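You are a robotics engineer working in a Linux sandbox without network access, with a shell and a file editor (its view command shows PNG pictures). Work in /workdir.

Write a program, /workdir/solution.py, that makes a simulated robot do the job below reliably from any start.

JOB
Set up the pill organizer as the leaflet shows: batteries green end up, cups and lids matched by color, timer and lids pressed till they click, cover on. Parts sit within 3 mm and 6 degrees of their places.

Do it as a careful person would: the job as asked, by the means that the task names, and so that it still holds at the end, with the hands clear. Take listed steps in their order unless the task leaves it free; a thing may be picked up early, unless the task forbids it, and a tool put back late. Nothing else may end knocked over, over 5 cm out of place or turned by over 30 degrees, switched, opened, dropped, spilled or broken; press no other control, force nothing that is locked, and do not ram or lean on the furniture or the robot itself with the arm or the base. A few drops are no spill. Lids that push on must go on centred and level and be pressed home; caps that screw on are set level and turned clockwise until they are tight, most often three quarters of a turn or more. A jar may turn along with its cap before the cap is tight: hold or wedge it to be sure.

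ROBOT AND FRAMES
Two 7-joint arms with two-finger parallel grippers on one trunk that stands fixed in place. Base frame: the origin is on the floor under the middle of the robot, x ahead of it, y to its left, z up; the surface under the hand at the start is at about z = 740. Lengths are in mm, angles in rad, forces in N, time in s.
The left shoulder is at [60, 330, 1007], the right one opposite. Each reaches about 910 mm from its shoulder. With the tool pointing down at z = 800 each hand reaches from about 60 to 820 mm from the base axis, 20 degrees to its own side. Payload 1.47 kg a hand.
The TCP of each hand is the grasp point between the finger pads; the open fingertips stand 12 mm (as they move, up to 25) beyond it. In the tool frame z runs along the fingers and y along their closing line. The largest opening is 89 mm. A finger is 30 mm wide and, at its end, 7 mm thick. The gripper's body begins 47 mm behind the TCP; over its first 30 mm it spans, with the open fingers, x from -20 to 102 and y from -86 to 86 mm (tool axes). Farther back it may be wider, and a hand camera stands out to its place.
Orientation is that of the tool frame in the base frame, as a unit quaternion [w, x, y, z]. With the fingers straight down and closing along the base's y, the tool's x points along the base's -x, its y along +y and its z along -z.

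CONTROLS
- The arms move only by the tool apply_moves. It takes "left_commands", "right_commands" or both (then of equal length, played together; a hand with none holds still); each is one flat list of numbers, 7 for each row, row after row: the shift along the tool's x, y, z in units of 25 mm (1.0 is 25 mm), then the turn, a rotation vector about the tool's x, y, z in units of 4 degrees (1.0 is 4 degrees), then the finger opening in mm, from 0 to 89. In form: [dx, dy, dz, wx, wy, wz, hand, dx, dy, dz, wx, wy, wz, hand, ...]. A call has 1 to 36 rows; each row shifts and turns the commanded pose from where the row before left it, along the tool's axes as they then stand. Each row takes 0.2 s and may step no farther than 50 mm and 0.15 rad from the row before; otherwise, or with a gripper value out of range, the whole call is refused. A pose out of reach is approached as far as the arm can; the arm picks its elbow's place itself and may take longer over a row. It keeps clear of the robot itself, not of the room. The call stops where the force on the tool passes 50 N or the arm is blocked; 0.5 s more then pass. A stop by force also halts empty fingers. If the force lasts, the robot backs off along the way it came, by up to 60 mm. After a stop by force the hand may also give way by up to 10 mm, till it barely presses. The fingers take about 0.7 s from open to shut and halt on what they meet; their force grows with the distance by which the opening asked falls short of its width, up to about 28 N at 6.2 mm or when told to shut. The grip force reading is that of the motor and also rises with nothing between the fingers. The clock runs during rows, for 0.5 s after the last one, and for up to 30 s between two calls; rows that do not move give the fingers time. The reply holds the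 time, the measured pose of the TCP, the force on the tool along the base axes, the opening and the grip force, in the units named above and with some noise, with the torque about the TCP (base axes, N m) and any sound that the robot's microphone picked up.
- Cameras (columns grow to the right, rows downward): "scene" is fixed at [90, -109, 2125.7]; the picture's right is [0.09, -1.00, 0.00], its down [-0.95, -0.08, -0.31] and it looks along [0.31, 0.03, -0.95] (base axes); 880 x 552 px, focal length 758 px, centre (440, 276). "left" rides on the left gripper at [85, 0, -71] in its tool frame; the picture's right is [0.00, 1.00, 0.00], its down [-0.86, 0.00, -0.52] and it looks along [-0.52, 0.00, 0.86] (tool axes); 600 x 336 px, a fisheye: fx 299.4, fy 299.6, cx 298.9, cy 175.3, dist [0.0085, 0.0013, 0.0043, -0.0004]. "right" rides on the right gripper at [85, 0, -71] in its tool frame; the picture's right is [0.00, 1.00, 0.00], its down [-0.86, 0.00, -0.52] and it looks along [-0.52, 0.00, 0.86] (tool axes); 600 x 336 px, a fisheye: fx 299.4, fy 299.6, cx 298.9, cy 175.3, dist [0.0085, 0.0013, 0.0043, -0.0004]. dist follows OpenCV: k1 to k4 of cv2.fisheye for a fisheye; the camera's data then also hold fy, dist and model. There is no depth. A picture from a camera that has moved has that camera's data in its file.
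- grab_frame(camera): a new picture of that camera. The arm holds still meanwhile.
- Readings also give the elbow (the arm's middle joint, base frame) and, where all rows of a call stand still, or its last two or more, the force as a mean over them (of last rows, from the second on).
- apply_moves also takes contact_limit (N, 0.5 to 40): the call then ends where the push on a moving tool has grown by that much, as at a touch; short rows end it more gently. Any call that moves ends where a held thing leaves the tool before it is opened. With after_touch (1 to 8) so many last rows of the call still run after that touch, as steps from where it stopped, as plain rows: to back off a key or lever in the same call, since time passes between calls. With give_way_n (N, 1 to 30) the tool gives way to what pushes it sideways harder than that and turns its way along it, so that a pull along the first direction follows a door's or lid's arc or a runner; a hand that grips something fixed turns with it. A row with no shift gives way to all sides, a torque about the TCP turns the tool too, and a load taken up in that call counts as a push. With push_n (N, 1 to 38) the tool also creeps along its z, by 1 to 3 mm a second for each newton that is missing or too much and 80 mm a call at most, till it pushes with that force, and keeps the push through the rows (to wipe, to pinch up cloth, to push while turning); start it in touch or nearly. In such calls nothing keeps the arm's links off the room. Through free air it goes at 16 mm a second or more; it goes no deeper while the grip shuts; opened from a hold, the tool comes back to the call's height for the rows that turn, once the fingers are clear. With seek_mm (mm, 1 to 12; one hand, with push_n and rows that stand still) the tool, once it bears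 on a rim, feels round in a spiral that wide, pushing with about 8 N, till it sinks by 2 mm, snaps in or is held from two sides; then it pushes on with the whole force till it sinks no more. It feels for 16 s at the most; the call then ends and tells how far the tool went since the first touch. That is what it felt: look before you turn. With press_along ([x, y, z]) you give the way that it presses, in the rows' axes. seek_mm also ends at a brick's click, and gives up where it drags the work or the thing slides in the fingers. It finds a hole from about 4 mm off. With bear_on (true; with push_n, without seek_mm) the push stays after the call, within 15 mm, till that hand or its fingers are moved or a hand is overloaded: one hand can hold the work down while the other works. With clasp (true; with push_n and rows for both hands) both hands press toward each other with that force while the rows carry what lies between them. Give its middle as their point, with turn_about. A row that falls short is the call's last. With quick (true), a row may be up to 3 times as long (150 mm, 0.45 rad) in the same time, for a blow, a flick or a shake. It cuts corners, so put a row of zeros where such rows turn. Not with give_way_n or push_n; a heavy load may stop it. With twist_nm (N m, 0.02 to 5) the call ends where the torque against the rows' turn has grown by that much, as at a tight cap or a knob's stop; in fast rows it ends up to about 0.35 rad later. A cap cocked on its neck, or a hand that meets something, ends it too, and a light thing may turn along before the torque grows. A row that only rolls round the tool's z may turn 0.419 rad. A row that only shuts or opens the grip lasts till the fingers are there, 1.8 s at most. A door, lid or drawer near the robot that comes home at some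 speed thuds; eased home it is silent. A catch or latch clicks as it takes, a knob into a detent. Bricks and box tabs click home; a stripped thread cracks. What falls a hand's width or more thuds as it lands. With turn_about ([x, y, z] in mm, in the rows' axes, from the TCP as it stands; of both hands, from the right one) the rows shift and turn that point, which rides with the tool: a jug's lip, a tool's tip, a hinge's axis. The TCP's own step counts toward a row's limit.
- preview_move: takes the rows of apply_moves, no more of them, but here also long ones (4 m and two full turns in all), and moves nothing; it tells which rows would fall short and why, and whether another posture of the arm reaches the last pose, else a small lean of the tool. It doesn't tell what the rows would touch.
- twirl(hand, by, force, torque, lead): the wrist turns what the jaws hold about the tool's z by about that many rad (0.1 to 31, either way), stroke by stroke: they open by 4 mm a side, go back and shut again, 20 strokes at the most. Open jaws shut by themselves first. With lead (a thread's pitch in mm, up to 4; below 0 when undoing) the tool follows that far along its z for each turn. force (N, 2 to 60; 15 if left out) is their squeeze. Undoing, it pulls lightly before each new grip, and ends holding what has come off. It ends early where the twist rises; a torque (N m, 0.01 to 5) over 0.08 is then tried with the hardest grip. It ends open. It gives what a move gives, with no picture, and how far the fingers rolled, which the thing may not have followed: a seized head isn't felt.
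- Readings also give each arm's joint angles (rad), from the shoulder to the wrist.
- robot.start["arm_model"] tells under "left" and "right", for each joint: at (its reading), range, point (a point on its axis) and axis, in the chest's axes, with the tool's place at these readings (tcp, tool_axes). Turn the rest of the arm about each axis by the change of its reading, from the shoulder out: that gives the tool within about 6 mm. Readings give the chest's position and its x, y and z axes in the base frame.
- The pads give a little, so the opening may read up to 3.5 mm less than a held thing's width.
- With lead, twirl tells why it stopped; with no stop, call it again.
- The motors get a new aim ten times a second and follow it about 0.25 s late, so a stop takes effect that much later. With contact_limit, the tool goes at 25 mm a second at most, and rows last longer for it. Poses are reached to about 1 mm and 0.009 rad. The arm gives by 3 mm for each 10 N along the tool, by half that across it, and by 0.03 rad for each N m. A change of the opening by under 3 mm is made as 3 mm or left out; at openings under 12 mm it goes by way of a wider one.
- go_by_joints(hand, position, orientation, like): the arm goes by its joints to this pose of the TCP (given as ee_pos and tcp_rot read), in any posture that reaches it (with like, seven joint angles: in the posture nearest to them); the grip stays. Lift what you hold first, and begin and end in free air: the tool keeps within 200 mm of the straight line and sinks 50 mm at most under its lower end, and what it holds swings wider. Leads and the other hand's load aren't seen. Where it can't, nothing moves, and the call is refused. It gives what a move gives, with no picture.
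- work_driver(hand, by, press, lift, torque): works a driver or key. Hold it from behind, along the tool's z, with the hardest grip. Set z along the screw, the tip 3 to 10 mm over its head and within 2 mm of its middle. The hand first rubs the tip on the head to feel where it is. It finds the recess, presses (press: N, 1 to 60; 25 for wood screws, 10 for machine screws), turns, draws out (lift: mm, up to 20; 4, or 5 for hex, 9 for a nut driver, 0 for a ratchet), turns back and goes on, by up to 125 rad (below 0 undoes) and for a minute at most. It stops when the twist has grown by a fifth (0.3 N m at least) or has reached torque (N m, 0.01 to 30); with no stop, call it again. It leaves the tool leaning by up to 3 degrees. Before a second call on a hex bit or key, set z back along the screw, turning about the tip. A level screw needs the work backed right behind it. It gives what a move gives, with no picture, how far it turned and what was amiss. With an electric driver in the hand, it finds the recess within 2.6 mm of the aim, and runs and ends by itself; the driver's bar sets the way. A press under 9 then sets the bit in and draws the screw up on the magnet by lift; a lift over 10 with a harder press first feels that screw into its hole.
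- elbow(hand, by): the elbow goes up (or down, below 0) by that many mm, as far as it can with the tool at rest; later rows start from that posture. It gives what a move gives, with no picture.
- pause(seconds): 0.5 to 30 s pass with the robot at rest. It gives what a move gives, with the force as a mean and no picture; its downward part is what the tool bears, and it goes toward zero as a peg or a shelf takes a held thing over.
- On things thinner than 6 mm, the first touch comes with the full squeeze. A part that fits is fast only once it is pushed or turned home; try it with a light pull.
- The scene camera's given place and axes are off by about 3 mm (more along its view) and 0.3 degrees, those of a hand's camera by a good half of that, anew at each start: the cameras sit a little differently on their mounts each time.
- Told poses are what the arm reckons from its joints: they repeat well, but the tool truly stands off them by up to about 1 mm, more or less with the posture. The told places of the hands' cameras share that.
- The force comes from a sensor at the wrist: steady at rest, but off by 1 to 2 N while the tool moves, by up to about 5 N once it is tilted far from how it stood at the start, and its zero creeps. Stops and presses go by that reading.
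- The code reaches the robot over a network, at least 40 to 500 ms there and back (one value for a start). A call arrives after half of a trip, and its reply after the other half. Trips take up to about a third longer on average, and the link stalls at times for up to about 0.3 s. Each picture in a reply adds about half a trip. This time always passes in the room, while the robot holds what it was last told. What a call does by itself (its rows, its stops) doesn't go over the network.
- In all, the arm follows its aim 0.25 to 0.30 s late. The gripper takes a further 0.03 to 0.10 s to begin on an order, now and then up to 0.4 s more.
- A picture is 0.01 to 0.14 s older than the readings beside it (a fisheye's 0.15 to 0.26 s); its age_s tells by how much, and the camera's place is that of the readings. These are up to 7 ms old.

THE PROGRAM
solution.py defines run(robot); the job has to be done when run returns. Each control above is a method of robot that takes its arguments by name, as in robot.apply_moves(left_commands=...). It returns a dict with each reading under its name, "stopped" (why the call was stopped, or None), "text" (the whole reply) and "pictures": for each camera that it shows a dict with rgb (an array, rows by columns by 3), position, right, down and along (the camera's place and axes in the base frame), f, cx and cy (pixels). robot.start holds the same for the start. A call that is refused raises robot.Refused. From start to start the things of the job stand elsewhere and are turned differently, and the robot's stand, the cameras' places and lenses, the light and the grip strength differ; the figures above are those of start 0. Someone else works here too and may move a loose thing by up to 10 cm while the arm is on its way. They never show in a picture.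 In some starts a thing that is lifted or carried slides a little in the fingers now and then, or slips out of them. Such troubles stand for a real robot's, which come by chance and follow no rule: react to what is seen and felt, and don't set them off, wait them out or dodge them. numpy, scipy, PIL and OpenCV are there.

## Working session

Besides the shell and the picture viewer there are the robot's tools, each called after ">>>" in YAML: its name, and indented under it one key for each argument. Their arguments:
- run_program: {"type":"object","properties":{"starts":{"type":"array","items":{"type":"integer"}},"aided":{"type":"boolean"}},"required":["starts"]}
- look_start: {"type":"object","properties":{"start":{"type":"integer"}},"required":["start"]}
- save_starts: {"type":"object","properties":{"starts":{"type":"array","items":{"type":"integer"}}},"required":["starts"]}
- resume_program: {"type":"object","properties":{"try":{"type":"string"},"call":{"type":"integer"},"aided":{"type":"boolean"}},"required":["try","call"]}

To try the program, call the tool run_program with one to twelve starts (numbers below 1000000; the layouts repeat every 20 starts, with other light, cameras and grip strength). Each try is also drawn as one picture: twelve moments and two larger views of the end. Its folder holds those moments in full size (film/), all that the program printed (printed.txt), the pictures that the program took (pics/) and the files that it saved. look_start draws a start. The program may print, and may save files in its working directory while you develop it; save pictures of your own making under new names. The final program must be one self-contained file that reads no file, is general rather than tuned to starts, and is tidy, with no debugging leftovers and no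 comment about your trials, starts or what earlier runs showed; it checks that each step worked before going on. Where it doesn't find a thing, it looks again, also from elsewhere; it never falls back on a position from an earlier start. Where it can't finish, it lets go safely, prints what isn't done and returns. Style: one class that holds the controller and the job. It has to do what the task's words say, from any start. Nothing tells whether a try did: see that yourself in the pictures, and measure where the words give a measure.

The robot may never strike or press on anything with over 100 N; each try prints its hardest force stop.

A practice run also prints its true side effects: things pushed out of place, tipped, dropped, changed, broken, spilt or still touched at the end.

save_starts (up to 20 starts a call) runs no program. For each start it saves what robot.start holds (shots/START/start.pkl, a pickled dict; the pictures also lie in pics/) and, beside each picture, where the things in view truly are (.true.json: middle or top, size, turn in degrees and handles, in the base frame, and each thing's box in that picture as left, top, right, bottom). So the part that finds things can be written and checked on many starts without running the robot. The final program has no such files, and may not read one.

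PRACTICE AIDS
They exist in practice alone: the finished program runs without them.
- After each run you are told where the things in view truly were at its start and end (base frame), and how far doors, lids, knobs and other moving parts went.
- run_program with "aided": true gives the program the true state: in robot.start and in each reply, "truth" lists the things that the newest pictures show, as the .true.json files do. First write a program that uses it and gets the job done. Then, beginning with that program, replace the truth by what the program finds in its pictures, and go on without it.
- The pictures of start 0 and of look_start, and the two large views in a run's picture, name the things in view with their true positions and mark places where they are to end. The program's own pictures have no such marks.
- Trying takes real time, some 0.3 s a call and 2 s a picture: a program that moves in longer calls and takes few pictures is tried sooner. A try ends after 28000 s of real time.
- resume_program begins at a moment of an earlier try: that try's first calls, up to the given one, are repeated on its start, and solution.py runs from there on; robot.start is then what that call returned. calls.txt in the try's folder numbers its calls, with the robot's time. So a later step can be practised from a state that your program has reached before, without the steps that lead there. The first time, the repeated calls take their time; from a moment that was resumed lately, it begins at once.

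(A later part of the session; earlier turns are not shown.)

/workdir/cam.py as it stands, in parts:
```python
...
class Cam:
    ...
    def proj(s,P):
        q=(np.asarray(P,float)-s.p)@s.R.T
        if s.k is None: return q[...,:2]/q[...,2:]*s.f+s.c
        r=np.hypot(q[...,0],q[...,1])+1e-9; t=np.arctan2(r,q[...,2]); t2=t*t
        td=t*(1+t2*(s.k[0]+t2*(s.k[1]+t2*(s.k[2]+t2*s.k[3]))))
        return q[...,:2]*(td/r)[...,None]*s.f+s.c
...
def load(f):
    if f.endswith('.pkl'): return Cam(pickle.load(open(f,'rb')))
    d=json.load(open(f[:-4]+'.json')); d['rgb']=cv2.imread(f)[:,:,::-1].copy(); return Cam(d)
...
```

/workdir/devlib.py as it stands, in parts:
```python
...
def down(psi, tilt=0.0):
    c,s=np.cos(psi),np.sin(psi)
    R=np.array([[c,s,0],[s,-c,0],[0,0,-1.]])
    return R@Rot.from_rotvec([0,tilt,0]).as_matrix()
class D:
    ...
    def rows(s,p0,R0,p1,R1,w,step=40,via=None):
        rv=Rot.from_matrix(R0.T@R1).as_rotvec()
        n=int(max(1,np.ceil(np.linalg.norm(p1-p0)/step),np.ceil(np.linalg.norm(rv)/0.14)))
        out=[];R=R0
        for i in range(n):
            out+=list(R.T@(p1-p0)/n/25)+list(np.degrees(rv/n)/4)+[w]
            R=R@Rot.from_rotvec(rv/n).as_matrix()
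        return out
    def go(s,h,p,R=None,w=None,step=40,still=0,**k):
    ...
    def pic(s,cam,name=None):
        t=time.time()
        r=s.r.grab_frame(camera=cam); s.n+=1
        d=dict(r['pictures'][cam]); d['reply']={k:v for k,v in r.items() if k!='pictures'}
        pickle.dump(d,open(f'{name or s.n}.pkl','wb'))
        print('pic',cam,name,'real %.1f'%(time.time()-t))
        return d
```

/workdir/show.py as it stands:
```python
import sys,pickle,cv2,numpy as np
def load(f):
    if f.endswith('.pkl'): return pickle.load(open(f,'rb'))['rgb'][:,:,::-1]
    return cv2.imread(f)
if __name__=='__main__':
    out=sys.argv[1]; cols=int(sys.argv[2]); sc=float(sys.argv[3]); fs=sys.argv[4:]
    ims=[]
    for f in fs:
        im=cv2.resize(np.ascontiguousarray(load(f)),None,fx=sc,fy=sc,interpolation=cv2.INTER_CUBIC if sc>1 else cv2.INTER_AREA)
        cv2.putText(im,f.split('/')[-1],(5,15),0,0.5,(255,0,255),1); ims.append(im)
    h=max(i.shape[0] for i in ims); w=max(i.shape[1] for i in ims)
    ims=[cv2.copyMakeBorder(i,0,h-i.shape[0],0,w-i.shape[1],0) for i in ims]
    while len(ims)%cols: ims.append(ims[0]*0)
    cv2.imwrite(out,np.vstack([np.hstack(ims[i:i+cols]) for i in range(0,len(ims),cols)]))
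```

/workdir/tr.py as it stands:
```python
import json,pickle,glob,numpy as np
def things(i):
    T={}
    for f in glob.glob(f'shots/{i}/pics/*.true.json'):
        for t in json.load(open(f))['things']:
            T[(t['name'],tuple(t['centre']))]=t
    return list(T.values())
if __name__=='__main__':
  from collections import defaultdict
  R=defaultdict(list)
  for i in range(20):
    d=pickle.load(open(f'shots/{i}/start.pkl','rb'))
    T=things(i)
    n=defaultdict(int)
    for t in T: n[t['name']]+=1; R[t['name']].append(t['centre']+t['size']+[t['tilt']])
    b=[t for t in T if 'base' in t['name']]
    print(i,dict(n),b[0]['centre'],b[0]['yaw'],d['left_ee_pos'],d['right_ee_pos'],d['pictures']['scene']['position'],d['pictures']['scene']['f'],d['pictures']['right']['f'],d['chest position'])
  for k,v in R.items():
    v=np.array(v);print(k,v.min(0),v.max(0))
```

```bash
cd /workdir; cat devlib.py > solution.py; cat >> solution.py <<'E'
def tip(w): return 12+np.sqrt(55**2-(w/2-9)**2)-42.04
def run(robot):
    d=D(robot); h='left'
    B=np.array([536.45,-19.16]); Y=np.radians(182.17)
    R=down(np.pi)
    def raw(h,rows,**k):
        d.st=robot.apply_moves(**{h+'_commands':[float(x) for x in rows]},**k); s=d.st
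        print('raw',np.round(rows[:6],3),len(rows)//7,k,s[h+'_ee_pos'],s[h+'_tcp_rot'],s[h+'_ft_force'],s[h+'_ft_torque'],s[h+'_gripper_width'],s[h+'_grip_force'],s['stopped'],s['time_s'],[l for l in s['text'].split('\n') if not l.startswith(('left','right','chest','time'))])
    d.go('right',[400,-330,1000],down(np.pi*0.75))
    d.go(h,[558,215,850],R,w=44)
    for i in range(3): raw(h,[0,0,0,0,0,0,44])
    for v in ([.5,0,0],[.5,0,0],[-.5,0,0],[-.5,0,0],[0,.3,0],[0,.3,0],[0,-.3,0],[0,-.3,0],[0,0,1],[0,0,-1],[20,0,0],[-20,0,0]):
        raw(h,list(np.array(v)/25)+[0,0,0,44]); raw(h,[0,0,0,0,0,0,44]*2)
    d.pic(h,'bat_hover')
    d.go(h,[558,215,790.5-12+24.9],R,contact_limit=5)
    raw(h,[0,0,0,0,0,0,0]); d.open[h]=0
    d.go(h,[558,215,840+25],R); d.pic(h,'bat_held')
    T=B+10*np.array([np.cos(Y+np.pi/2),np.sin(Y+np.pi/2)])
    d.go(h,[*T,865],down(Y+np.pi/2))
    d.go(h,[*T,853],down(Y+np.pi/2)); d.go(h,[*T,853],down(Y+np.pi/2)); d.pic(h,'bat_over')
    d.go(h,[*T,805],down(Y+np.pi/2),contact_limit=4,step=3); print(d.st['text']); d.pic(h,'bat_in')
    raw(h,[0,0,0,0,0,0,24]); d.open[h]=24
    d.go(h,[*T,865]); d.pic(h,'bat_done')
    # cup
    d.go(h,[500,135,830],R,w=60); d.pic(h,'cup_hover')
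    d.go(h,[500,135,770-14+24],R); d.go(h,[500,135,770-14+24],R)
    raw(h,[0,0,0,0,0,0,34]); raw(h,[0,0,0,0,0,0,0]); d.open[h]=0
    d.go(h,[500,135,870],R); d.pic(h,'cup_held')
    a=Y-5*2*np.pi/7; T=B+66*np.array([np.cos(a),np.sin(a)]); Rc=down(np.radians(250))
    d.go(h,[*T,870],Rc); d.go(h,[*T,810],Rc); d.go(h,[*T,810],Rc); d.pic(h,'cup_over')
    d.go(h,[*T,785],Rc,contact_limit=4,step=2); print(d.st['text']); d.pic(h,'cup_in')
    raw(h,[0,0,0,0,0,0,45]); d.open[h]=45
    d.go(h,[*T,865]); d.pic(h,'cup_done')
    d.go(h,[400,300,950],down(np.radians(225)))
    h='right'
    d.go(h,[484,-177,830],R,w=60); d.pic(h,'lid_hover')
    d.go(h,[484,-177,747+23.9],R); d.go(h,[484,-177,747+23.9],R)
    raw(h,[0,0,0,0,0,0,0]); d.open[h]=0
    d.go(h,[484,-177,870],R); d.pic(h,'lid_held')
    Rc=down(np.radians(110))
    d.go(h,[*T,870],Rc); d.go(h,[*T,825],Rc); d.go(h,[*T,825],Rc); d.pic(h,'lid_over')
    d.go(h,[*T,800],Rc,contact_limit=4,step=2); print(d.st['text']); d.pic(h,'lid_touch')
    for f in (8,12,16,20,25,30):
        raw(h,[0,0,0,0,0,0,0]*5,push_n=f)
    d.pic(h,'lid_in')
    raw(h,[0,0,0,0,0,0,47]); d.open[h]=47
    d.go(h,[*T,865]); d.pic(h,'lid_done')
    d.go(h,[630,-490,900],down(np.radians(100)),w=70)
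    for k,(x,y,ps) in enumerate([(630,-490,100),(630,-490,140),(620,-490,60)]):
        d.go(h,[x,y,830],down(np.radians(ps))); d.pic(h,'timer%d'%k)
    d.go(h,[620,-490,900]); d.go(h,[669,-332,900],down(np.radians(150)))
    d.pic(h,'cover0'); d.go(h,[669,-332,870],down(np.radians(60))); d.pic(h,'cover1')
    d.pic('scene','scene')
E
```

```text
(no output)
```

>>> run_program:
  starts: [0]
  aided: true

```text
start 0: the program ran to its end; ended at 111 s after 97 calls; force stops 0; side effects: none; picture: runs/004_start0/film.png
truly, at the start (base frame, mm): pill organizer base middle [537.0, -19.0, 762.0], turned -88.0 degrees; day cup middle [326.0, 151.0, 755.0], turned -83.0 degrees; day cup middle [442.0, 287.0, 755.0], turned -129.0 degrees; day cup middle [440.0, 212.0, 755.0], turned 120.0 degrees; day cup middle [523.0, 279.0, 755.0], turned -108.0 degrees; day cup middle [363.0, 82.0, 755.0], turned -96.0 degrees; day cup middle [500.0, 135.0, 755.0], turned -110.0 degrees; day cup middle [578.0, 140.0, 755.0], turned -95.0 degrees; timer battery middle [558.0, 215.0, 765.0], turned 41.0 degrees; timer battery middle [654.0, 126.0, 765.0], turned 29.0 degrees; dust cover middle [669.0, -332.0, 784.0], turned -100.0 degrees; day lid middle [491.0, -414.0, 747.0], turned 38.0 degrees; day lid middle [599.0, -171.0, 747.0], turned -83.0 degrees; day lid middle [461.0, -255.0, 747.0], turned -134.0 degrees; day lid middle [405.0, -419.0, 747.0], turned -38.0 degrees; day lid middle [484.0, -177.0, 747.0], turned -59.0 degrees
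truly, at the end (base frame, mm): pill organizer base middle [537.0, -19.0, 762.0], turned -88.0 degrees; day cup middle [326.0, 151.0, 755.0], turned -83.0 degrees; day cup middle [442.0, 287.0, 755.0], turned -129.0 degrees; day cup middle [440.0, 212.0, 755.0], turned 120.0 degrees; day cup middle [523.0, 279.0, 755.0], turned -108.0 degrees; day cup middle [363.0, 82.0, 755.0], turned -96.0 degrees; day cup middle [555.0, -83.0, 769.0], turned -34.0 degrees; day cup middle [578.0, 140.0, 755.0], turned -95.0 degrees; timer battery middle [537.0, -29.0, 779.0], turned 134.0 degrees; timer battery middle [654.0, 126.0, 765.0], turned 29.0 degrees; dust cover middle [669.0, -332.0, 784.0], turned -100.0 degrees; day lid middle [599.0, -171.0, 747.0], turned -83.0 degrees; day lid middle [461.0, -255.0, 747.0], turned -134.0 degrees; day lid middle [405.0, -419.0, 747.0], turned -38.0 degrees; day lid middle [555.0, -83.0, 785.0], turned -129.0 degrees; day lid middle [382.0, -18.0, 747.0], turned 72.0 degrees
-3.6, -1.2, 11.7] [-0.02, 0.21, -0.01] 39.6 28.5 None 84.3 []
raw [0 0 0 0 0 0] 5 {'push_n': 16} [554.3, -82.5, 807.4] [-0.002, 0.574, 0.819, -0.002] [-6.5, -1.9, 15.3] [-0.06, 0.37, 0.0] 39.6 27.5 None 86.0 ['heard: snap']
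raw [0 0 0 0 0 0] 5 {'push_n': 20} [554.4, -82.4, 807.2] [-0.002, 0.574, 0.819, -0.001] [-7.8, -2.9, 20.8] [-0.13, 0.4, 0.0] 39.6 27.5 None 87.6 []
raw [0 0 0 0 0 0] 5 {'push_n': 25} [554.8, -82.2, 806.9] [-0.001, 0.574, 0.819, -0.001] [-9.9, -3.7, 24.7] [-0.17, 0.38, 0.0] 39.6 27.6 None 89.2 []
raw [0 0 0 0 0 0] 5 {'push_n': 30} [555.2, -81.9, 806.8] [0.0, 0.574, 0.819, 0.0] [-12.2, -4.8, 29.7] [-0.17, 0.42, 0.01] 39.6 27.9 None 90.9 []
pic right lid_in real 1.7
raw [0 0 0 0 0 0] 1 {} [555.4, -82.1, 807.4] [-0.001, 0.574, 0.819, -0.002] [0.0, 0.0, 0.4] [0.0, -0.01, 0.01] 47.2 0.0 None 93.4 []
right go [553.6 -82.9 865. ] err [ -2.26  -1.6  -18.5 ] rot [-0.03  0.16 -0.  ] w 47.2 gf 0.0 F [-0.2, -0.3, 0.0] stop None t 94.5 real 1.7 [] j [0.684, 0.415, -0.246, 1.868, 0.127, 0.88, -1.541]
pic right lid_done real 1.5
right go [ 630 -490  900] err [1.9 1.4 0.1] rot [ 0.09 -0.07  0.46] w 70.4 gf 0.0 F [-0.4, 0.7, 0.3] stop None t 97.5 real 2.5 [] j [0.077, 0.51, -0.433, 1.595, 0.237, 1.087, -2.173]
right go [ 630 -490  830] err [-0.5 -1.2  0.2] rot [ 0.01 -0.16 -0.02] w 70.4 gf 0.2 F [-0.1, -0.2, 0.0] stop None t 98.6 real 0.9 [] j [0.082, 0.599, -0.431, 1.677, 0.3, 0.93, -2.208]
pic right timer0 real 2.0
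right go [ 630 -490  830] err [1.1 0.2 0.7] rot [-0.04 -0.11 -0.24] w 70.4 gf 0.1 F [-0.3, 0.4, 0.5] stop None t 100.4 real 1.7 [] j [-0.038, 0.576, -0.281, 1.677, 0.19, 0.915, -2.833]
pic right timer1 real 1.5
right go [ 620 -490  830] err [-0.5  0.4 -0.1] rot [ 0.   0.  -0.1] w 70.4 gf 0.0 F [-0.3, -0.2, 0.3] stop None t 103.2 real 2.6 [] j [0.195, 0.602, -0.564, 1.721, 0.387, 0.932, -1.569]
pic right timer2 real 1.4
right go [ 620 -490  900] err [0.1 0.3 0.1] rot [0.  0.  0.2] w 70.4 gf 0.0 F [-0.4, -0.4, 0.4] stop None t 104.6 real 1.1 [] j [0.206, 0.506, -0.592, 1.648, 0.311, 1.082, -1.524]
right go [ 669 -332  900] err [ 0.5 -1.8 -0.4] rot [-0.22  0.06  0.09] w 70.4 gf 0.0 F [-0.1, -0.4, -0.1] stop None t 107.6 real 3.9 [] j [0.187, 0.543, -0.246, 1.51, 0.138, 1.107, -2.709]
pic right cover0 real 1.4
right go [ 669 -332  870] err [ 0.4  2.2 -0.9] rot [ 0.2   0.11 -0.51] w 70.4 gf 0.1 F [0.0, -0.1, 0.5] stop None t 111.0 real 2.8 [] j [0.408, 0.628, -0.532, 1.541, 0.351, 1.072, -1.248]
pic right cover1 real 1.8
pic scene scene real 1.2
```

```bash
cd /workdir; R=runs/004_start0; grep -E "^(raw|left go|right go|heard|stop)" $R/printed.txt | sed 's/ j \[.*//; s/real [0-9.]* \[\]//' | cut -c1-210 | head -80; python3 show.py v/a.png 3 1 $R/{bat_hover,bat_held,bat_over,bat_in,bat_done,cup_hover,cup_held,cup_over,cup_in,cup_done,lid_held,lid_over,lid_touch,lid_done,cover0}.pkl
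```

```text
right go [ 400 -330 1000] err [-0.5  0.3  0. ] rot [ 0.19  0.17 -0.03] w 88.8 gf 0.0 F [0.1, -0.2, 0.3] stop None t 1.9 
left go [558 215 850] err [ 0.1 -0.8  1.2] rot [-0.11  0.   -0.11] w 44.4 gf 0.0 F [0.4, -0.4, 0.4] stop None t 3.5 
raw [0 0 0 0 0 0] 1 {} [557.9, 215.3, 850.1] [0.001, 0.0, 1.0, -0.001] [-0.1, -0.2, 0.2] [0.03, -0.01, 0.0] 44.4 0.1 None 4.3 []
raw [0 0 0 0 0 0] 1 {} [557.9, 215.3, 850.1] [0.001, 0.0, 1.0, -0.001] [-0.1, -0.2, 0.3] [0.03, -0.01, 0.0] 44.4 0.0 None 5.2 []
raw [0 0 0 0 0 0] 1 {} [557.9, 215.3, 850.1] [0.001, 0.0, 1.0, -0.001] [-0.1, -0.2, 0.4] [0.03, -0.02, 0.0] 44.4 0.2 None 6.0 []
raw [0.02 0.   0.   0.   0.   0.  ] 1 {} [558.0, 215.3, 850.1] [0.001, 0.0, 1.0, -0.001] [-0.1, -0.1, 0.2] [0.02, -0.01, -0.01] 44.4 0.2 None 6.8 []
raw [0 0 0 0 0 0] 2 {} [557.9, 215.3, 850.1] [0.001, 0.0, 1.0, -0.001] [-0.1, -0.1, 0.3] [0.02, -0.01, 0.0] 44.4 0.0 None 7.8 []
raw [0.02 0.   0.   0.   0.   0.  ] 1 {} [556.8, 215.2, 850.2] [0.001, 0.0, 1.0, -0.001] [0.0, 0.0, 0.4] [0.01, 0.01, -0.01] 44.4 0.0 None 8.7 []
raw [0 0 0 0 0 0] 2 {} [556.8, 215.2, 850.1] [0.001, 0.0, 1.0, -0.001] [0.1, 0.0, 0.5] [0.01, 0.01, -0.01] 44.4 0.1 None 9.7 []
raw [-0.02  0.    0.    0.    0.    0.  ] 1 {} [556.8, 215.2, 850.1] [0.001, 0.0, 1.0, -0.001] [0.1, 0.0, 0.3] [0.01, 0.03, -0.01] 44.4 0.0 None 10.6 []
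raw [0 0 0 0 0 0] 2 {} [556.8, 215.2, 850.1] [0.001, 0.0, 1.0, -0.001] [0.1, -0.1, 0.4] [0.01, 0.01, -0.01] 44.4 0.0 None 11.6 []
raw [-0.02  0.    0.    0.    0.    0.  ] 1 {} [557.8, 215.3, 850.1] [0.001, 0.0, 1.0, -0.001] [0.1, 0.1, 0.2] [-0.01, 0.02, -0.01] 44.4 0.1 None 12.4 []
raw [0 0 0 0 0 0] 2 {} [557.8, 215.2, 850.1] [0.001, 0.0, 1.0, -0.001] [0.2, 0.1, 0.2] [-0.01, 0.03, -0.01] 44.4 0.2 None 13.5 []
raw [0.    0.012 0.    0.    0.    0.   ] 1 {} [557.8, 215.2, 850.1] [0.001, 0.0, 1.0, -0.001] [0.1, 0.1, 0.2] [-0.01, 0.02, 0.0] 44.4 0.1 None 14.3 []
raw [0 0 0 0 0 0] 2 {} [557.8, 215.2, 850.1] [0.001, 0.0, 1.0, -0.001] [0.1, 0.2, 0.3] [-0.03, 0.02, -0.01] 44.4 0.0 None 15.3 []
raw [0.    0.012 0.    0.    0.    0.   ] 1 {} [557.8, 215.2, 850.1] [0.001, 0.0, 1.0, -0.001] [0.2, 0.1, 0.2] [-0.01, 0.03, -0.01] 44.4 0.1 None 16.2 []
raw [0 0 0 0 0 0] 2 {} [557.8, 215.2, 850.1] [0.001, 0.0, 1.0, -0.001] [0.2, 0.0, 0.3] [-0.01, 0.04, -0.01] 44.4 0.1 None 17.2 []
raw [ 0.    -0.012  0.     0.     0.     0.   ] 1 {} [557.8, 215.2, 850.1] [0.001, 0.0, 1.0, -0.001] [0.2, 0.1, 0.2] [-0.01, 0.04, -0.01] 44.4 0.1 None 18.0 []
raw [0 0 0 0 0 0] 2 {} [557.8, 215.2, 850.1] [0.001, 0.0, 1.0, -0.001] [0.2, 0.1, 0.2] [-0.01, 0.03, -0.01] 44.4 0.1 None 19.1 []
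raw [ 0.    -0.012  0.     0.     0.     0.   ] 1 {} [557.8, 215.2, 850.1] [0.001, 0.0, 1.0, -0.001] [0.1, 0.2, 0.3] [-0.04, 0.01, -0.01] 44.4 0.1 None 19.9 []
raw [0 0 0 0 0 0] 2 {} [557.8, 215.2, 850.1] [0.001, 0.0, 1.0, -0.001] [0.1, 0.1, 0.2] [-0.01, 0.02, -0.01] 44.4 0.1 None 20.9 []
raw [0.   0.   0.04 0.   0.   0.  ] 1 {} [557.7, 215.1, 848.9] [0.001, 0.0, 1.0, -0.001] [0.1, 0.0, 0.2] [-0.01, 0.02, 0.0] 44.4 0.0 None 21.8 []
raw [0 0 0 0 0 0] 2 {} [557.7, 215.2, 848.9] [0.001, 0.0, 1.0, -0.001] [0.3, 0.1, 0.2] [-0.01, 0.05, 0.0] 44.4 0.1 None 22.8 []
raw [ 0.    0.   -0.04  0.    0.    0.  ] 1 {} [557.8, 215.4, 849.9] [0.001, 0.0, 1.0, -0.001] [0.1, 0.1, 0.6] [-0.01, 0.02, -0.01] 44.4 0.1 None 23.7 []
raw [0 0 0 0 0 0] 2 {} [557.8, 215.4, 849.9] [0.001, 0.0, 1.0, -0.001] [0.0, 0.0, 0.5] [0.01, 0.01, -0.01] 44.4 0.0 None 24.7 []
raw [0.8 0.  0.  0.  0.  0. ] 1 {} [538.1, 215.8, 849.7] [0.002, 0.0, 1.0, 0.0] [0.2, 0.4, 0.1] [-0.05, 0.05, 0.01] 44.4 0.0 None 25.5 []
raw [0 0 0 0 0 0] 2 {} [538.3, 215.0, 850.0] [0.001, 0.0, 1.0, -0.001] [0.2, -0.1, 0.5] [0.02, 0.04, 0.0] 44.4 0.1 None 26.6 []
raw [-0.8  0.   0.   0.   0.   0. ] 1 {} [557.5, 214.7, 849.9] [0.001, 0.001, 1.0, -0.001] [0.0, -0.2, 0.3] [0.02, 0.01, -0.01] 44.4 0.1 None 27.4 []
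raw [0 0 0 0 0 0] 2 {} [557.5, 215.2, 849.9] [0.001, 0.0, 1.0, -0.001] [0.0, 0.0, 0.2] [0.0, 0.0, -0.01] 44.4 0.1 None 28.4 []
left go [558.  215.  803.4] err [ 0.1 -0.1 -0.4] rot [-0.11 -0.11  0.  ] w 44.4 gf 0.1 F [0.3, 0.0, 0.3] stop None t 31.1 
raw [0 0 0 0 0 0] 1 {} [558.0, 214.8, 803.1] [0.001, 0.001, 1.0, -0.001] [0.3, 0.0, 0.2] [-0.03, 0.06, 0.01] 14.0 28.2 None 32.3 []
left go [558 215 865] err [0.1 0.  0.5] rot [0.34 0.11 0.  ] w 14.0 gf 28.0 F [0.4, 0.3, -0.2] stop None t 33.4 
left go [536.8 -29.2 865. ] err [ 1.47 -0.45  0.6 ] rot [-0.24  0.08  0.26] w 14.0 gf 27.6 F [0.5, 0.1, 0.1] stop None t 36.5 
left go [536.8 -29.2 853. ] err [-0.73 -0.25 -0.5 ] rot [-0.17  0.16  0.1 ] w 14.0 gf 27.6 F [0.0, 0.4, -0.1] stop None t 37.4 
left go [536.8 -29.2 853. ] err [-0.43  1.05  0.1 ] rot [ 0.33 -0.16 -0.47] w 14.0 gf 27.8 F [-0.4, 0.0, -0.5] stop None t 38.2 
left go [536.8 -29.2 805. ] err [ 0.47 -0.35 12.1 ] rot [0.16 0.   0.1 ] w 14.0 gf 28.2 F [-0.1, -0.2, 0.7] stop stopped in row 15 (left hand): the force on the tool changed by as much as was asked; the command
stopped in row 15 (left hand): the force on the tool changed by as much as was asked; the commanded pose now lies on the row's line, as far along as the tool got
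raw [0 0 0 0 0 0] 1 {} [537.2, -29.5, 817.0] [-0.001, 0.721, -0.693, -0.001] [-0.1, -0.1, 0.4] [0.0, -0.02, 0.0] 24.0 0.0 None 43.2 []
left go [536.8 -29.2 865. ] err [-0.33  0.65  0.2 ] rot [0. 0. 0.] w 24.0 gf 0.1 F [0.3, 0.2, 0.4] stop None t 44.2 
left go [500 135 830] err [-0.1 -0.7 -1. ] rot [-0.34 -0.11 -0.46] w 60.0 gf 0.1 F [0.5, -0.1, 0.0] stop None t 47.4 
left go [500 135 780] err [ 0.  -0.5  0.2] rot [0.34 0.23 0.57] w 60.0 gf 0.1 F [0.1, 0.1, -0.1] stop None t 48.6 
left go [500 135 780] err [-0.7  0.3  0.1] rot [-0.11  0.11  0.11] w 60.0 gf 0.0 F [0.1, 0.3, 0.3] stop None t 49.5 
raw [0 0 0 0 0 0] 1 {} [500.0, 135.6, 780.4] [-0.001, -0.001, 1.0, -0.001] [0.0, 0.2, 0.2] [-0.04, 0.01, 0.0] 37.2 16.3 None 51.2 []
raw [0 0 0 0 0 0] 1 {} [500.0, 135.6, 780.4] [-0.001, -0.001, 1.0, -0.001] [0.0, 0.2, 0.1] [-0.03, 0.01, 0.0] 37.2 27.5 None 52.6 []
left go [500 135 870] err [-0.9 -0.2 -0.6] rot [-0.11  0.11  0.11] w 37.2 gf 27.4 F [0.2, 0.1, -0.4] stop None t 53.8 
left go [553.6 -82.9 870. ] err [-3.46 10.2  -0.4 ] rot [ 0.04 -0.25 -3.67] w 37.2 gf 27.5 F [0.1, 0.1, -0.3] stop None t 56.6 
left go [553.6 -82.9 810. ] err [-1.46 10.1  49.6 ] rot [-0.03 -0.16 -2.59] w 37.2 gf 27.0 F [0.3, 0.0, -0.1] stop None t 57.4 
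left go [553.6 -82.9 810. ] err [-0.46  9.3  41.1 ] rot [-0.03 -0.16 -2.17] w 37.2 gf 27.4 F [0.2, 0.1, 0.2] stop None t 58.2 
left go [553.6 -82.9 785. ] err [ 0.94  7.6  43.2 ] rot [-0.22 -0.29 -1.1 ] w 37.2 gf 27.6 F [-0.3, 0.2, 0.2] stop None t 61.7 
raw [0 0 0 0 0 0] 1 {} [554.5, -75.3, 828.2] [0.001, -0.565, 0.825, -0.003] [-0.1, 0.1, 0.2] [-0.01, 0.0, -0.01] 45.2 0.1 None 62.9 []
left go [553.6 -82.9 865. ] err [  0.94   8.   -31.7 ] rot [-0.    0.    0.51] w 45.2 gf 0.1 F [0.1, 0.2, 0.1] stop None t 63.7 
left go [400 300 950] err [ 0.9  1.1 -1.7] rot [ 0.03 -0.36 -0.08] w 45.2 gf 0.1 F [0.0, 0.0, 0.3] stop None t 66.8 
right go [ 484 -177  830] err [-0.3  0.1 -0.8] rot [-0.23  0.11 -0.11] w 60.0 gf 0.1 F [-0.1, -0.2, 0.2] stop None t 68.9 
right go [ 484.  -177.   770.9] err [ 0.2 -0.4  1.1] rot [ 0.23 -0.23 -0.11] w 60.0 gf 0.1 F [0.0, 0.0, 0.4] stop None t 70.1 
right go [ 484.  -177.   770.9] err [-0.1  0.2 -0.9] rot [-0.34  0.34  0.34] w 60.0 gf 0.1 F [-0.3, -0.3, 0.0] stop None t 70.9 
raw [0 0 0 0 0 0] 1 {} [483.9, -176.4, 770.1] [-0.002, -0.004, 1.0, -0.003] [-0.5, -0.2, 0.1] [0.03, -0.07, 0.01] 39.6 28.2 None 72.1 []
right go [ 484 -177  870] err [-0.4 -1.1  0. ] rot [ 0.23 -0.11 -0.11] w 39.6 gf 28.2 F [-0.5, -0.3, 0.0] stop None t 73.4 
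right go [553.6 -82.9 870. ] err [0.74 0.9  0.3 ] rot [-0.07 -0.09 -0.21] w 39.6 gf 27.4 F [-0.1, 0.1, 0.0] stop None t 76.0 
right go [553.6 -82.9 825. ] err [-0.46 -0.4   0.6 ] rot [-0.16 -0.03 -0.05] w 39.6 gf 27.7 F [0.0, -0.1, 0.7] stop None t 77.0 
right go [553.6 -82.9 825. ] err [ 0.64 -0.4  -0.7 ] rot [ 0.41 -0.01 -0.05] w 39.6 gf 27.9 F [-0.1, -0.2, 0.8] stop None t 77.9 
right go [553.6 -82.9 800. ] err [ 0.74 -0.3   9.4 ] rot [-0.09  0.07 -0.05] w 39.6 gf 27.5 F [-0.3, -0.4, 0.9] stop stopped in row 11 (right hand): the force on the tool changed by as much as was asked; the co
stopped in row 11 (right hand): the force on the tool changed by as much as was asked; the commanded pose now lies on the row's line, as far along as the tool got
raw [0 0 0 0 0 0] 5 {'push_n': 8} [554.4, -82.4, 808.9] [0.0, 0.574, 0.819, 0.0] [-1.9, -1.2, 8.3] [-0.01, 0.16, 0.0] 39.6 27.9 None 82.7 []
raw [0 0 0 0 0 0] 5 {'push_n': 12} [554.6, -82.4, 808.4] [0.0, 0.574, 0.819, 0.0] [-3.6, -1.2, 11.7] [-0.02, 0.21, -0.01] 39.6 28.5 None 84.3 []
raw [0 0 0 0 0 0] 5 {'push_n': 16} [554.3, -82.5, 807.4] [-0.002, 0.574, 0.819, -0.002] [-6.5, -1.9, 15.3] [-0.06, 0.37, 0.0] 39.6 27.5 None 86.0 ['heard: snap']
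raw [0 0 0 0 0 0] 5 {'push_n': 20} [554.4, -82.4, 807.2] [-0.002, 0.574, 0.819, -0.001] [-7.8, -2.9, 20.8] [-0.13, 0.4, 0.0] 39.6 27.5 None 87.6 []
raw [0 0 0 0 0 0] 5 {'push_n': 25} [554.8, -82.2, 806.9] [-0.001, 0.574, 0.819, -0.001] [-9.9, -3.7, 24.7] [-0.17, 0.38, 0.0] 39.6 27.6 None 89.2 []
raw [0 0 0 0 0 0] 5 {'push_n': 30} [555.2, -81.9, 806.8] [0.0, 0.574, 0.819, 0.0] [-12.2, -4.8, 29.7] [-0.17, 0.42, 0.01] 39.6 27.9 None 90.9 []
raw [0 0 0 0 0 0] 1 {} [555.4, -82.1, 807.4] [-0.001, 0.574, 0.819, -0.002] [0.0, 0.0, 0.4] [0.0, -0.01, 0.01] 47.2 0.0 None 93.4 []
right go [553.6 -82.9 865. ] err [ -2.26  -1.6  -18.5 ] rot [-0.03  0.16 -0.  ] w 47.2 gf 0.0 F [-0.2, -0.3, 0.0] stop None t 94.5 
right go [ 630 -490  900] err [1.9 1.4 0.1] rot [ 0.09 -0.07  0.46] w 70.4 gf 0.0 F [-0.4, 0.7, 0.3] stop None t 97.5 
right go [ 630 -490  830] err [-0.5 -1.2  0.2] rot [ 0.01 -0.16 -0.02] w 70.4 gf 0.2 F [-0.1, -0.2, 0.0] stop None t 98.6 
right go [ 630 -490  830] err [1.1 0.2 0.7] rot [-0.04 -0.11 -0.24] w 70.4 gf 0.1 F [-0.3, 0.4, 0.5] stop None t 100.4 
right go [ 620 -490  830] err [-0.5  0.4 -0.1] rot [ 0.   0.  -0.1] w 70.4 gf 0.0 F [-0.3, -0.2, 0.3] stop None t 103.2 
right go [ 620 -490  900] err [0.1 0.3 0.1] rot [0.  0.  0.2] w 70.4 gf 0.0 F [-0.4, -0.4, 0.4] stop None t 104.6 
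right go [ 669 -332  900] err [ 0.5 -1.8 -0.4] rot [-0.22  0.06  0.09] w 70.4 gf 0.0 F [-0.1, -0.4, -0.1] stop None t 107.6 
right go [ 669 -332  870] err [ 0.4  2.2 -0.9] rot [ 0.2   0.11 -0.51] w 70.4 gf 0.1 F [0.0, -0.1, 0.5] stop None t 111.0 
```

View /workdir/v/a.png

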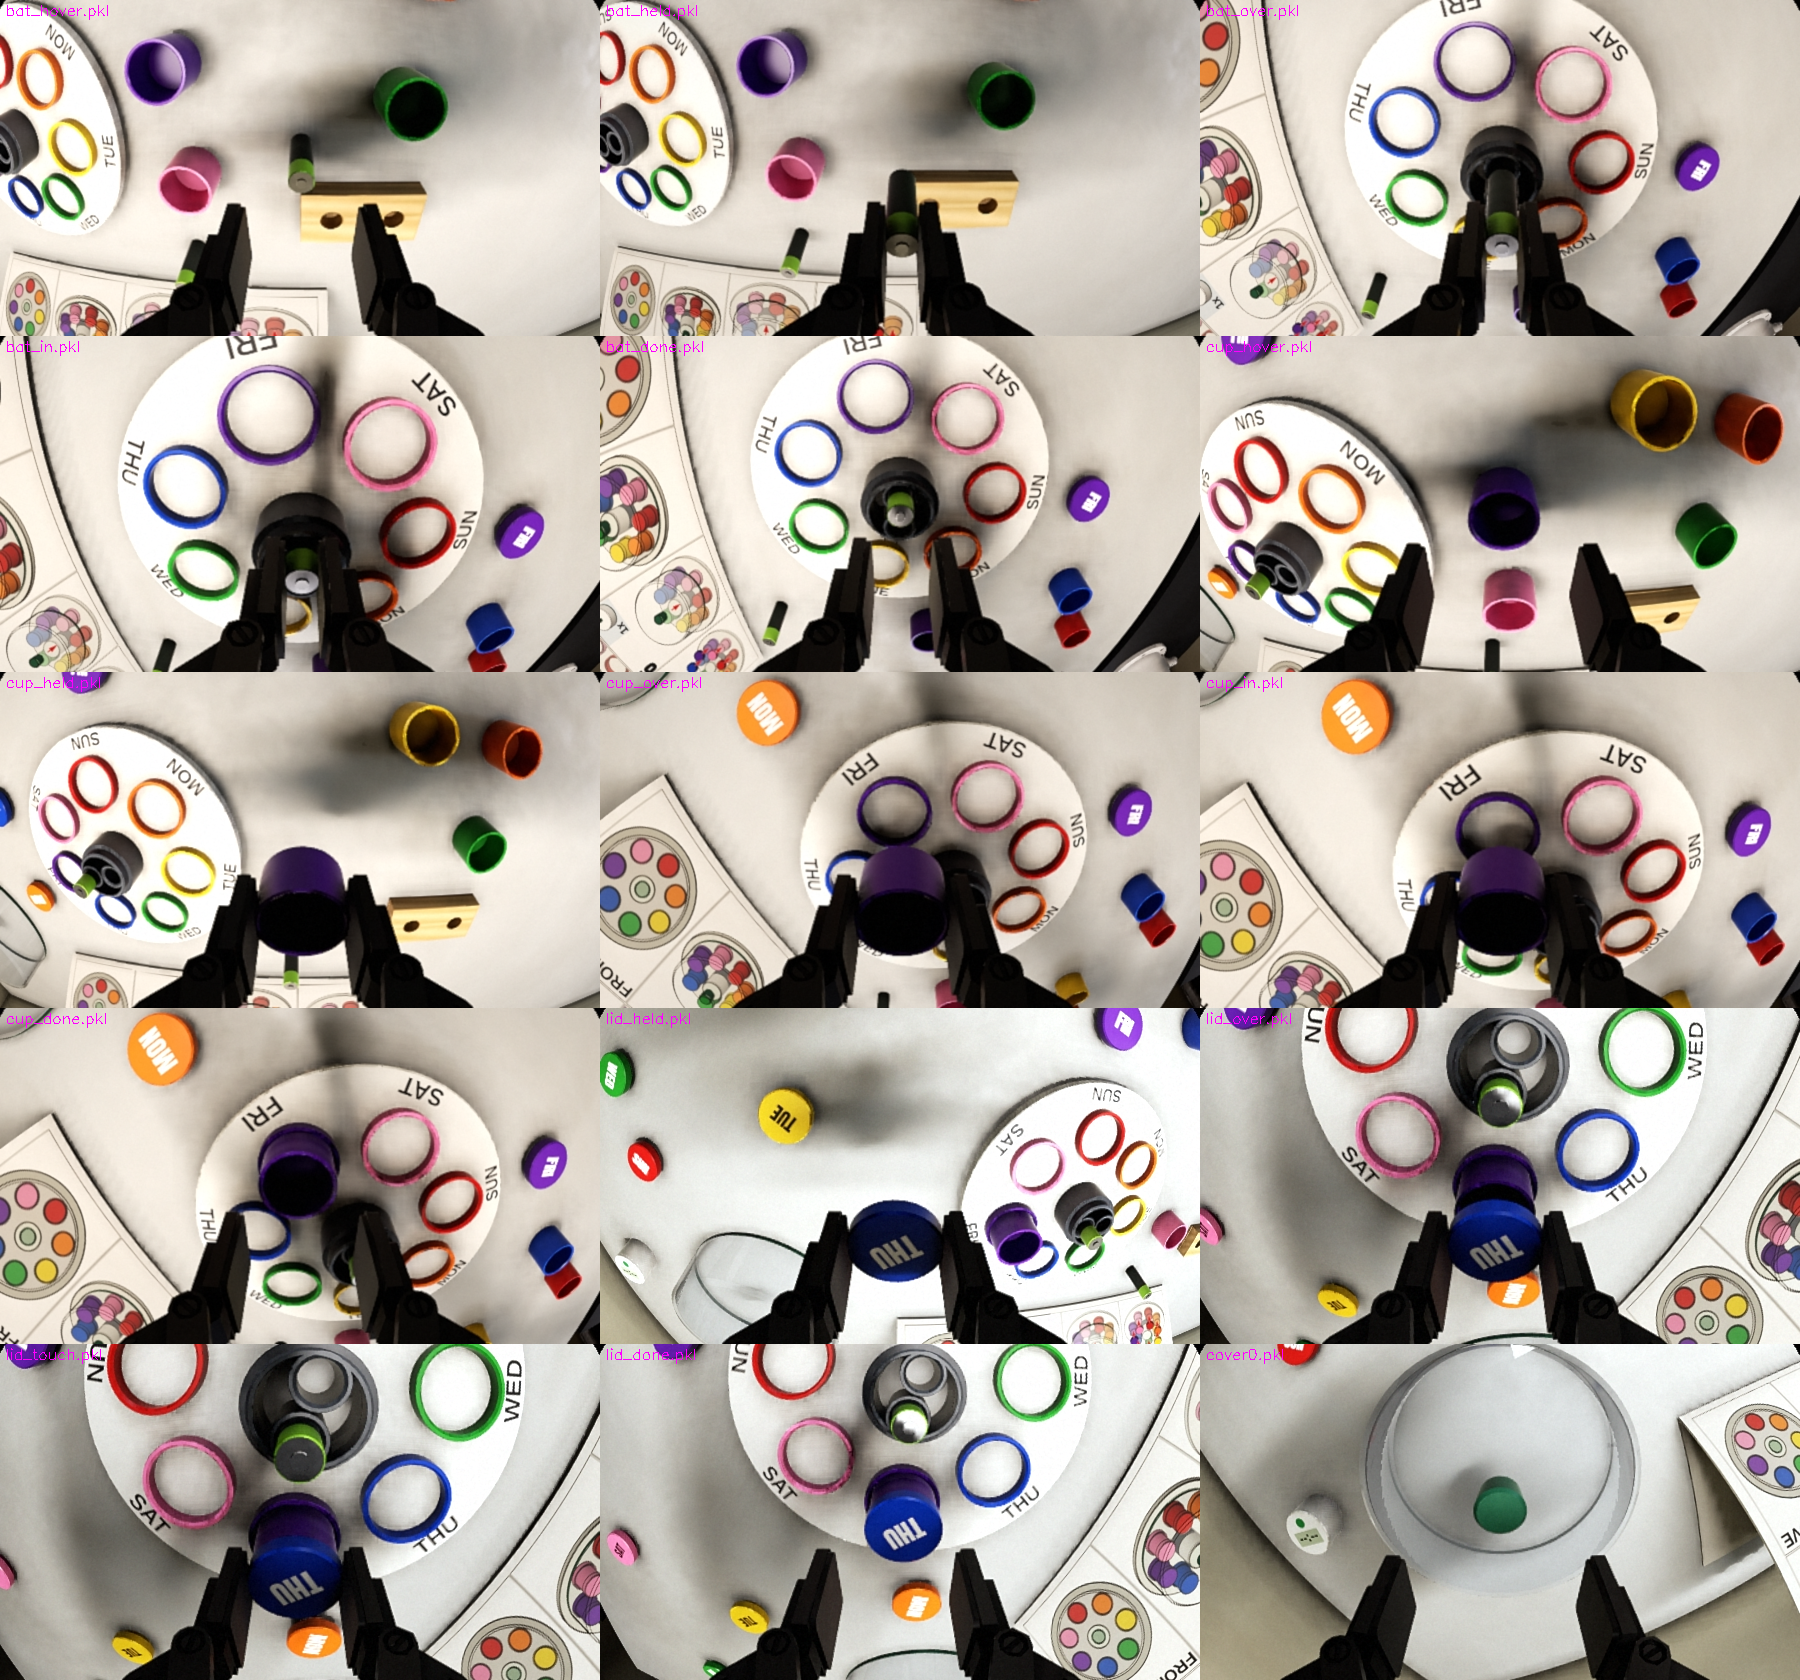

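```bash
cd /workdir; R=runs/004_start0; grep -n -A24 "^left go \[553.6 -82.9 785" $R/printed.txt | cut -c1-400; grep "^left go \[553" $R/printed.txt | sed 's/.* j //' ; python3 - <<'E'
import pickle
for n in ['cup_over','cup_in','cup_done']:
    d=pickle.load(open(f'/workdir/runs/004_start0/{n}.pkl','rb')); print(d['position'],d['reply'].keys())
E
ls $R/film
```

```text
77:left go [553.6 -82.9 785. ] err [ 0.94  7.6  43.2 ] rot [-0.22 -0.29 -1.1 ] w 37.2 gf 27.6 F [-0.3, 0.2, 0.2] stop None t 61.7 real 5.8 [] j [3.065, -1.443, -1.541, 1.335, -1.457, 1.625, -0.677]
78-time_s: 61.7
79-left_ee_pos: [554.5, -75.3, 828.2]
80-left_tcp_rot: [0.001, -0.566, 0.825, -0.003]
81-left_ft_force: [-0.3, 0.2, 0.2]
82-left_ft_torque: [-0.02, -0.03, -0.01]
83-left_gripper_width: 37.2
84-left_grip_force: 27.6
85-left_joint angles: [3.065, -1.443, -1.541, 1.335, -1.457, 1.625, -0.677]
86-left_elbow: [353.9, 299.9, 1046.0]
87-left hand out of reach, approached as far as the arm can: row 13 (row 13: joint 1 at its end (1 is at the shoulder); short by 3.0 mm and 0.0 rad)
88-right_ee_pos: [399.9, -330.0, 1000.2]
89-right_tcp_rot: [0.0, 0.382, 0.924, -0.001]
90-right_ft_force: [-0.2, -0.3, 0.7]
91-right_ft_torque: [0.05, -0.03, 0.0]
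92-right_gripper_width: 88.8
93-right_grip_force: 0.1
94-right_joint angles: [0.333, -0.483, -0.283, 2.384, -0.138, 1.23, -2.229]
95-right_elbow: [-22.0, -374.0, 1290.3]
96-left joints allow a turn about the tool's z of: [2.269, -3.665]
97-chest position: [0.1, 0.2, 1007.0]
98-chest axes: [[1.0, 0.0, 0.0], [0.0, 1.0, 0.0], [0.0, 0.0, 1.0]]
99-pic left cup_in real 1.6
100-raw [0 0 0 0 0 0] 1 {} [554.5, -75.3, 828.2] [0.001, -0.565, 0.825, -0.003] [-0.1, 0.1, 0.2] [-0.01, 0.0, -0.01] 45.2 0.1 None 62.9 []
101-left go [553.6 -82.9 865. ] err [  0.94   8.   -31.7 ] rot [-0.    0.    0.51] w 45.2 gf 0.1 F [0.1, 0.2, 0.1] stop None t 63.7 real 1.0 [] j [3.063, -1.436, -1.538, 1.335, -1.452, 1.63, -0.67]
[3.065, -1.33, -1.566, 1.323, -1.34, 1.632, -0.73]
[3.063, -1.367, -1.55, 1.326, -1.381, 1.637, -0.709]
[3.065, -1.375, -1.56, 1.326, -1.386, 1.625, -0.7]
[3.065, -1.443, -1.541, 1.335, -1.457, 1.625, -0.677]
[3.063, -1.436, -1.538, 1.335, -1.452, 1.63, -0.67]
[ 521.1 -151.9  922.5] dict_keys(['stopped', 'text', 'taken', 'truth'])
[ 523.7 -153.9  899.5] dict_keys(['stopped', 'text', 'taken', 'truth'])
[ 524.4 -153.6  904.5] dict_keys(['stopped', 'text', 'taken', 'truth'])
00_0s.png
01_11s.png
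02_22s.png
03_33s.png
04_47s.png
05_58s.png
06_64s.png
07_76s.png
08_88s.png
09_99s.png
10_111s.png
11_111s.png
```

```bash
cd /workdir; python3 - <<'E'
from cam import *
from tr import things
ims=[]
for i in range(20):
    d=pickle.load(open(f'shots/{i}/start.pkl','rb')); c=Cam(d['pictures']['scene'])
    X,Y=np.meshgrid(np.arange(1150,150,-3.),np.arange(550,-850,-3.),indexing='ij')
    uv=c.proj(np.stack([X,Y,np.full_like(X,740)],-1)).astype(np.float32)
    im=cv2.remap(c.rgb,uv[...,0],uv[...,1],cv2.INTER_LINEAR)[:,:,::-1].copy()
    for x in range(200,1101,100): cv2.line(im,(0,int((1150-x)/3)),(8,int((1150-x)/3)),(0,255,0) if x%500 else (0,0,255))
    for y in range(-800,501,100): cv2.line(im,(int((550-y)/3),0),(int((550-y)/3),8),(0,255,0) if y%500 else (0,0,255))
    for sy,col in ((330,(255,0,0)),(-330,(0,0,255))): cv2.circle(im,(int((550-sy)/3),int((1150-60)/3)),int(712/3),col,1)
    cv2.putText(im,str(i),(10,30),0,0.8,(255,0,255),2); ims.append(im)
cv2.imwrite('v/a.png',np.vstack([np.hstack(ims[k:k+4]) for k in range(0,20,4)]))
E
```

```text
(no output)
```

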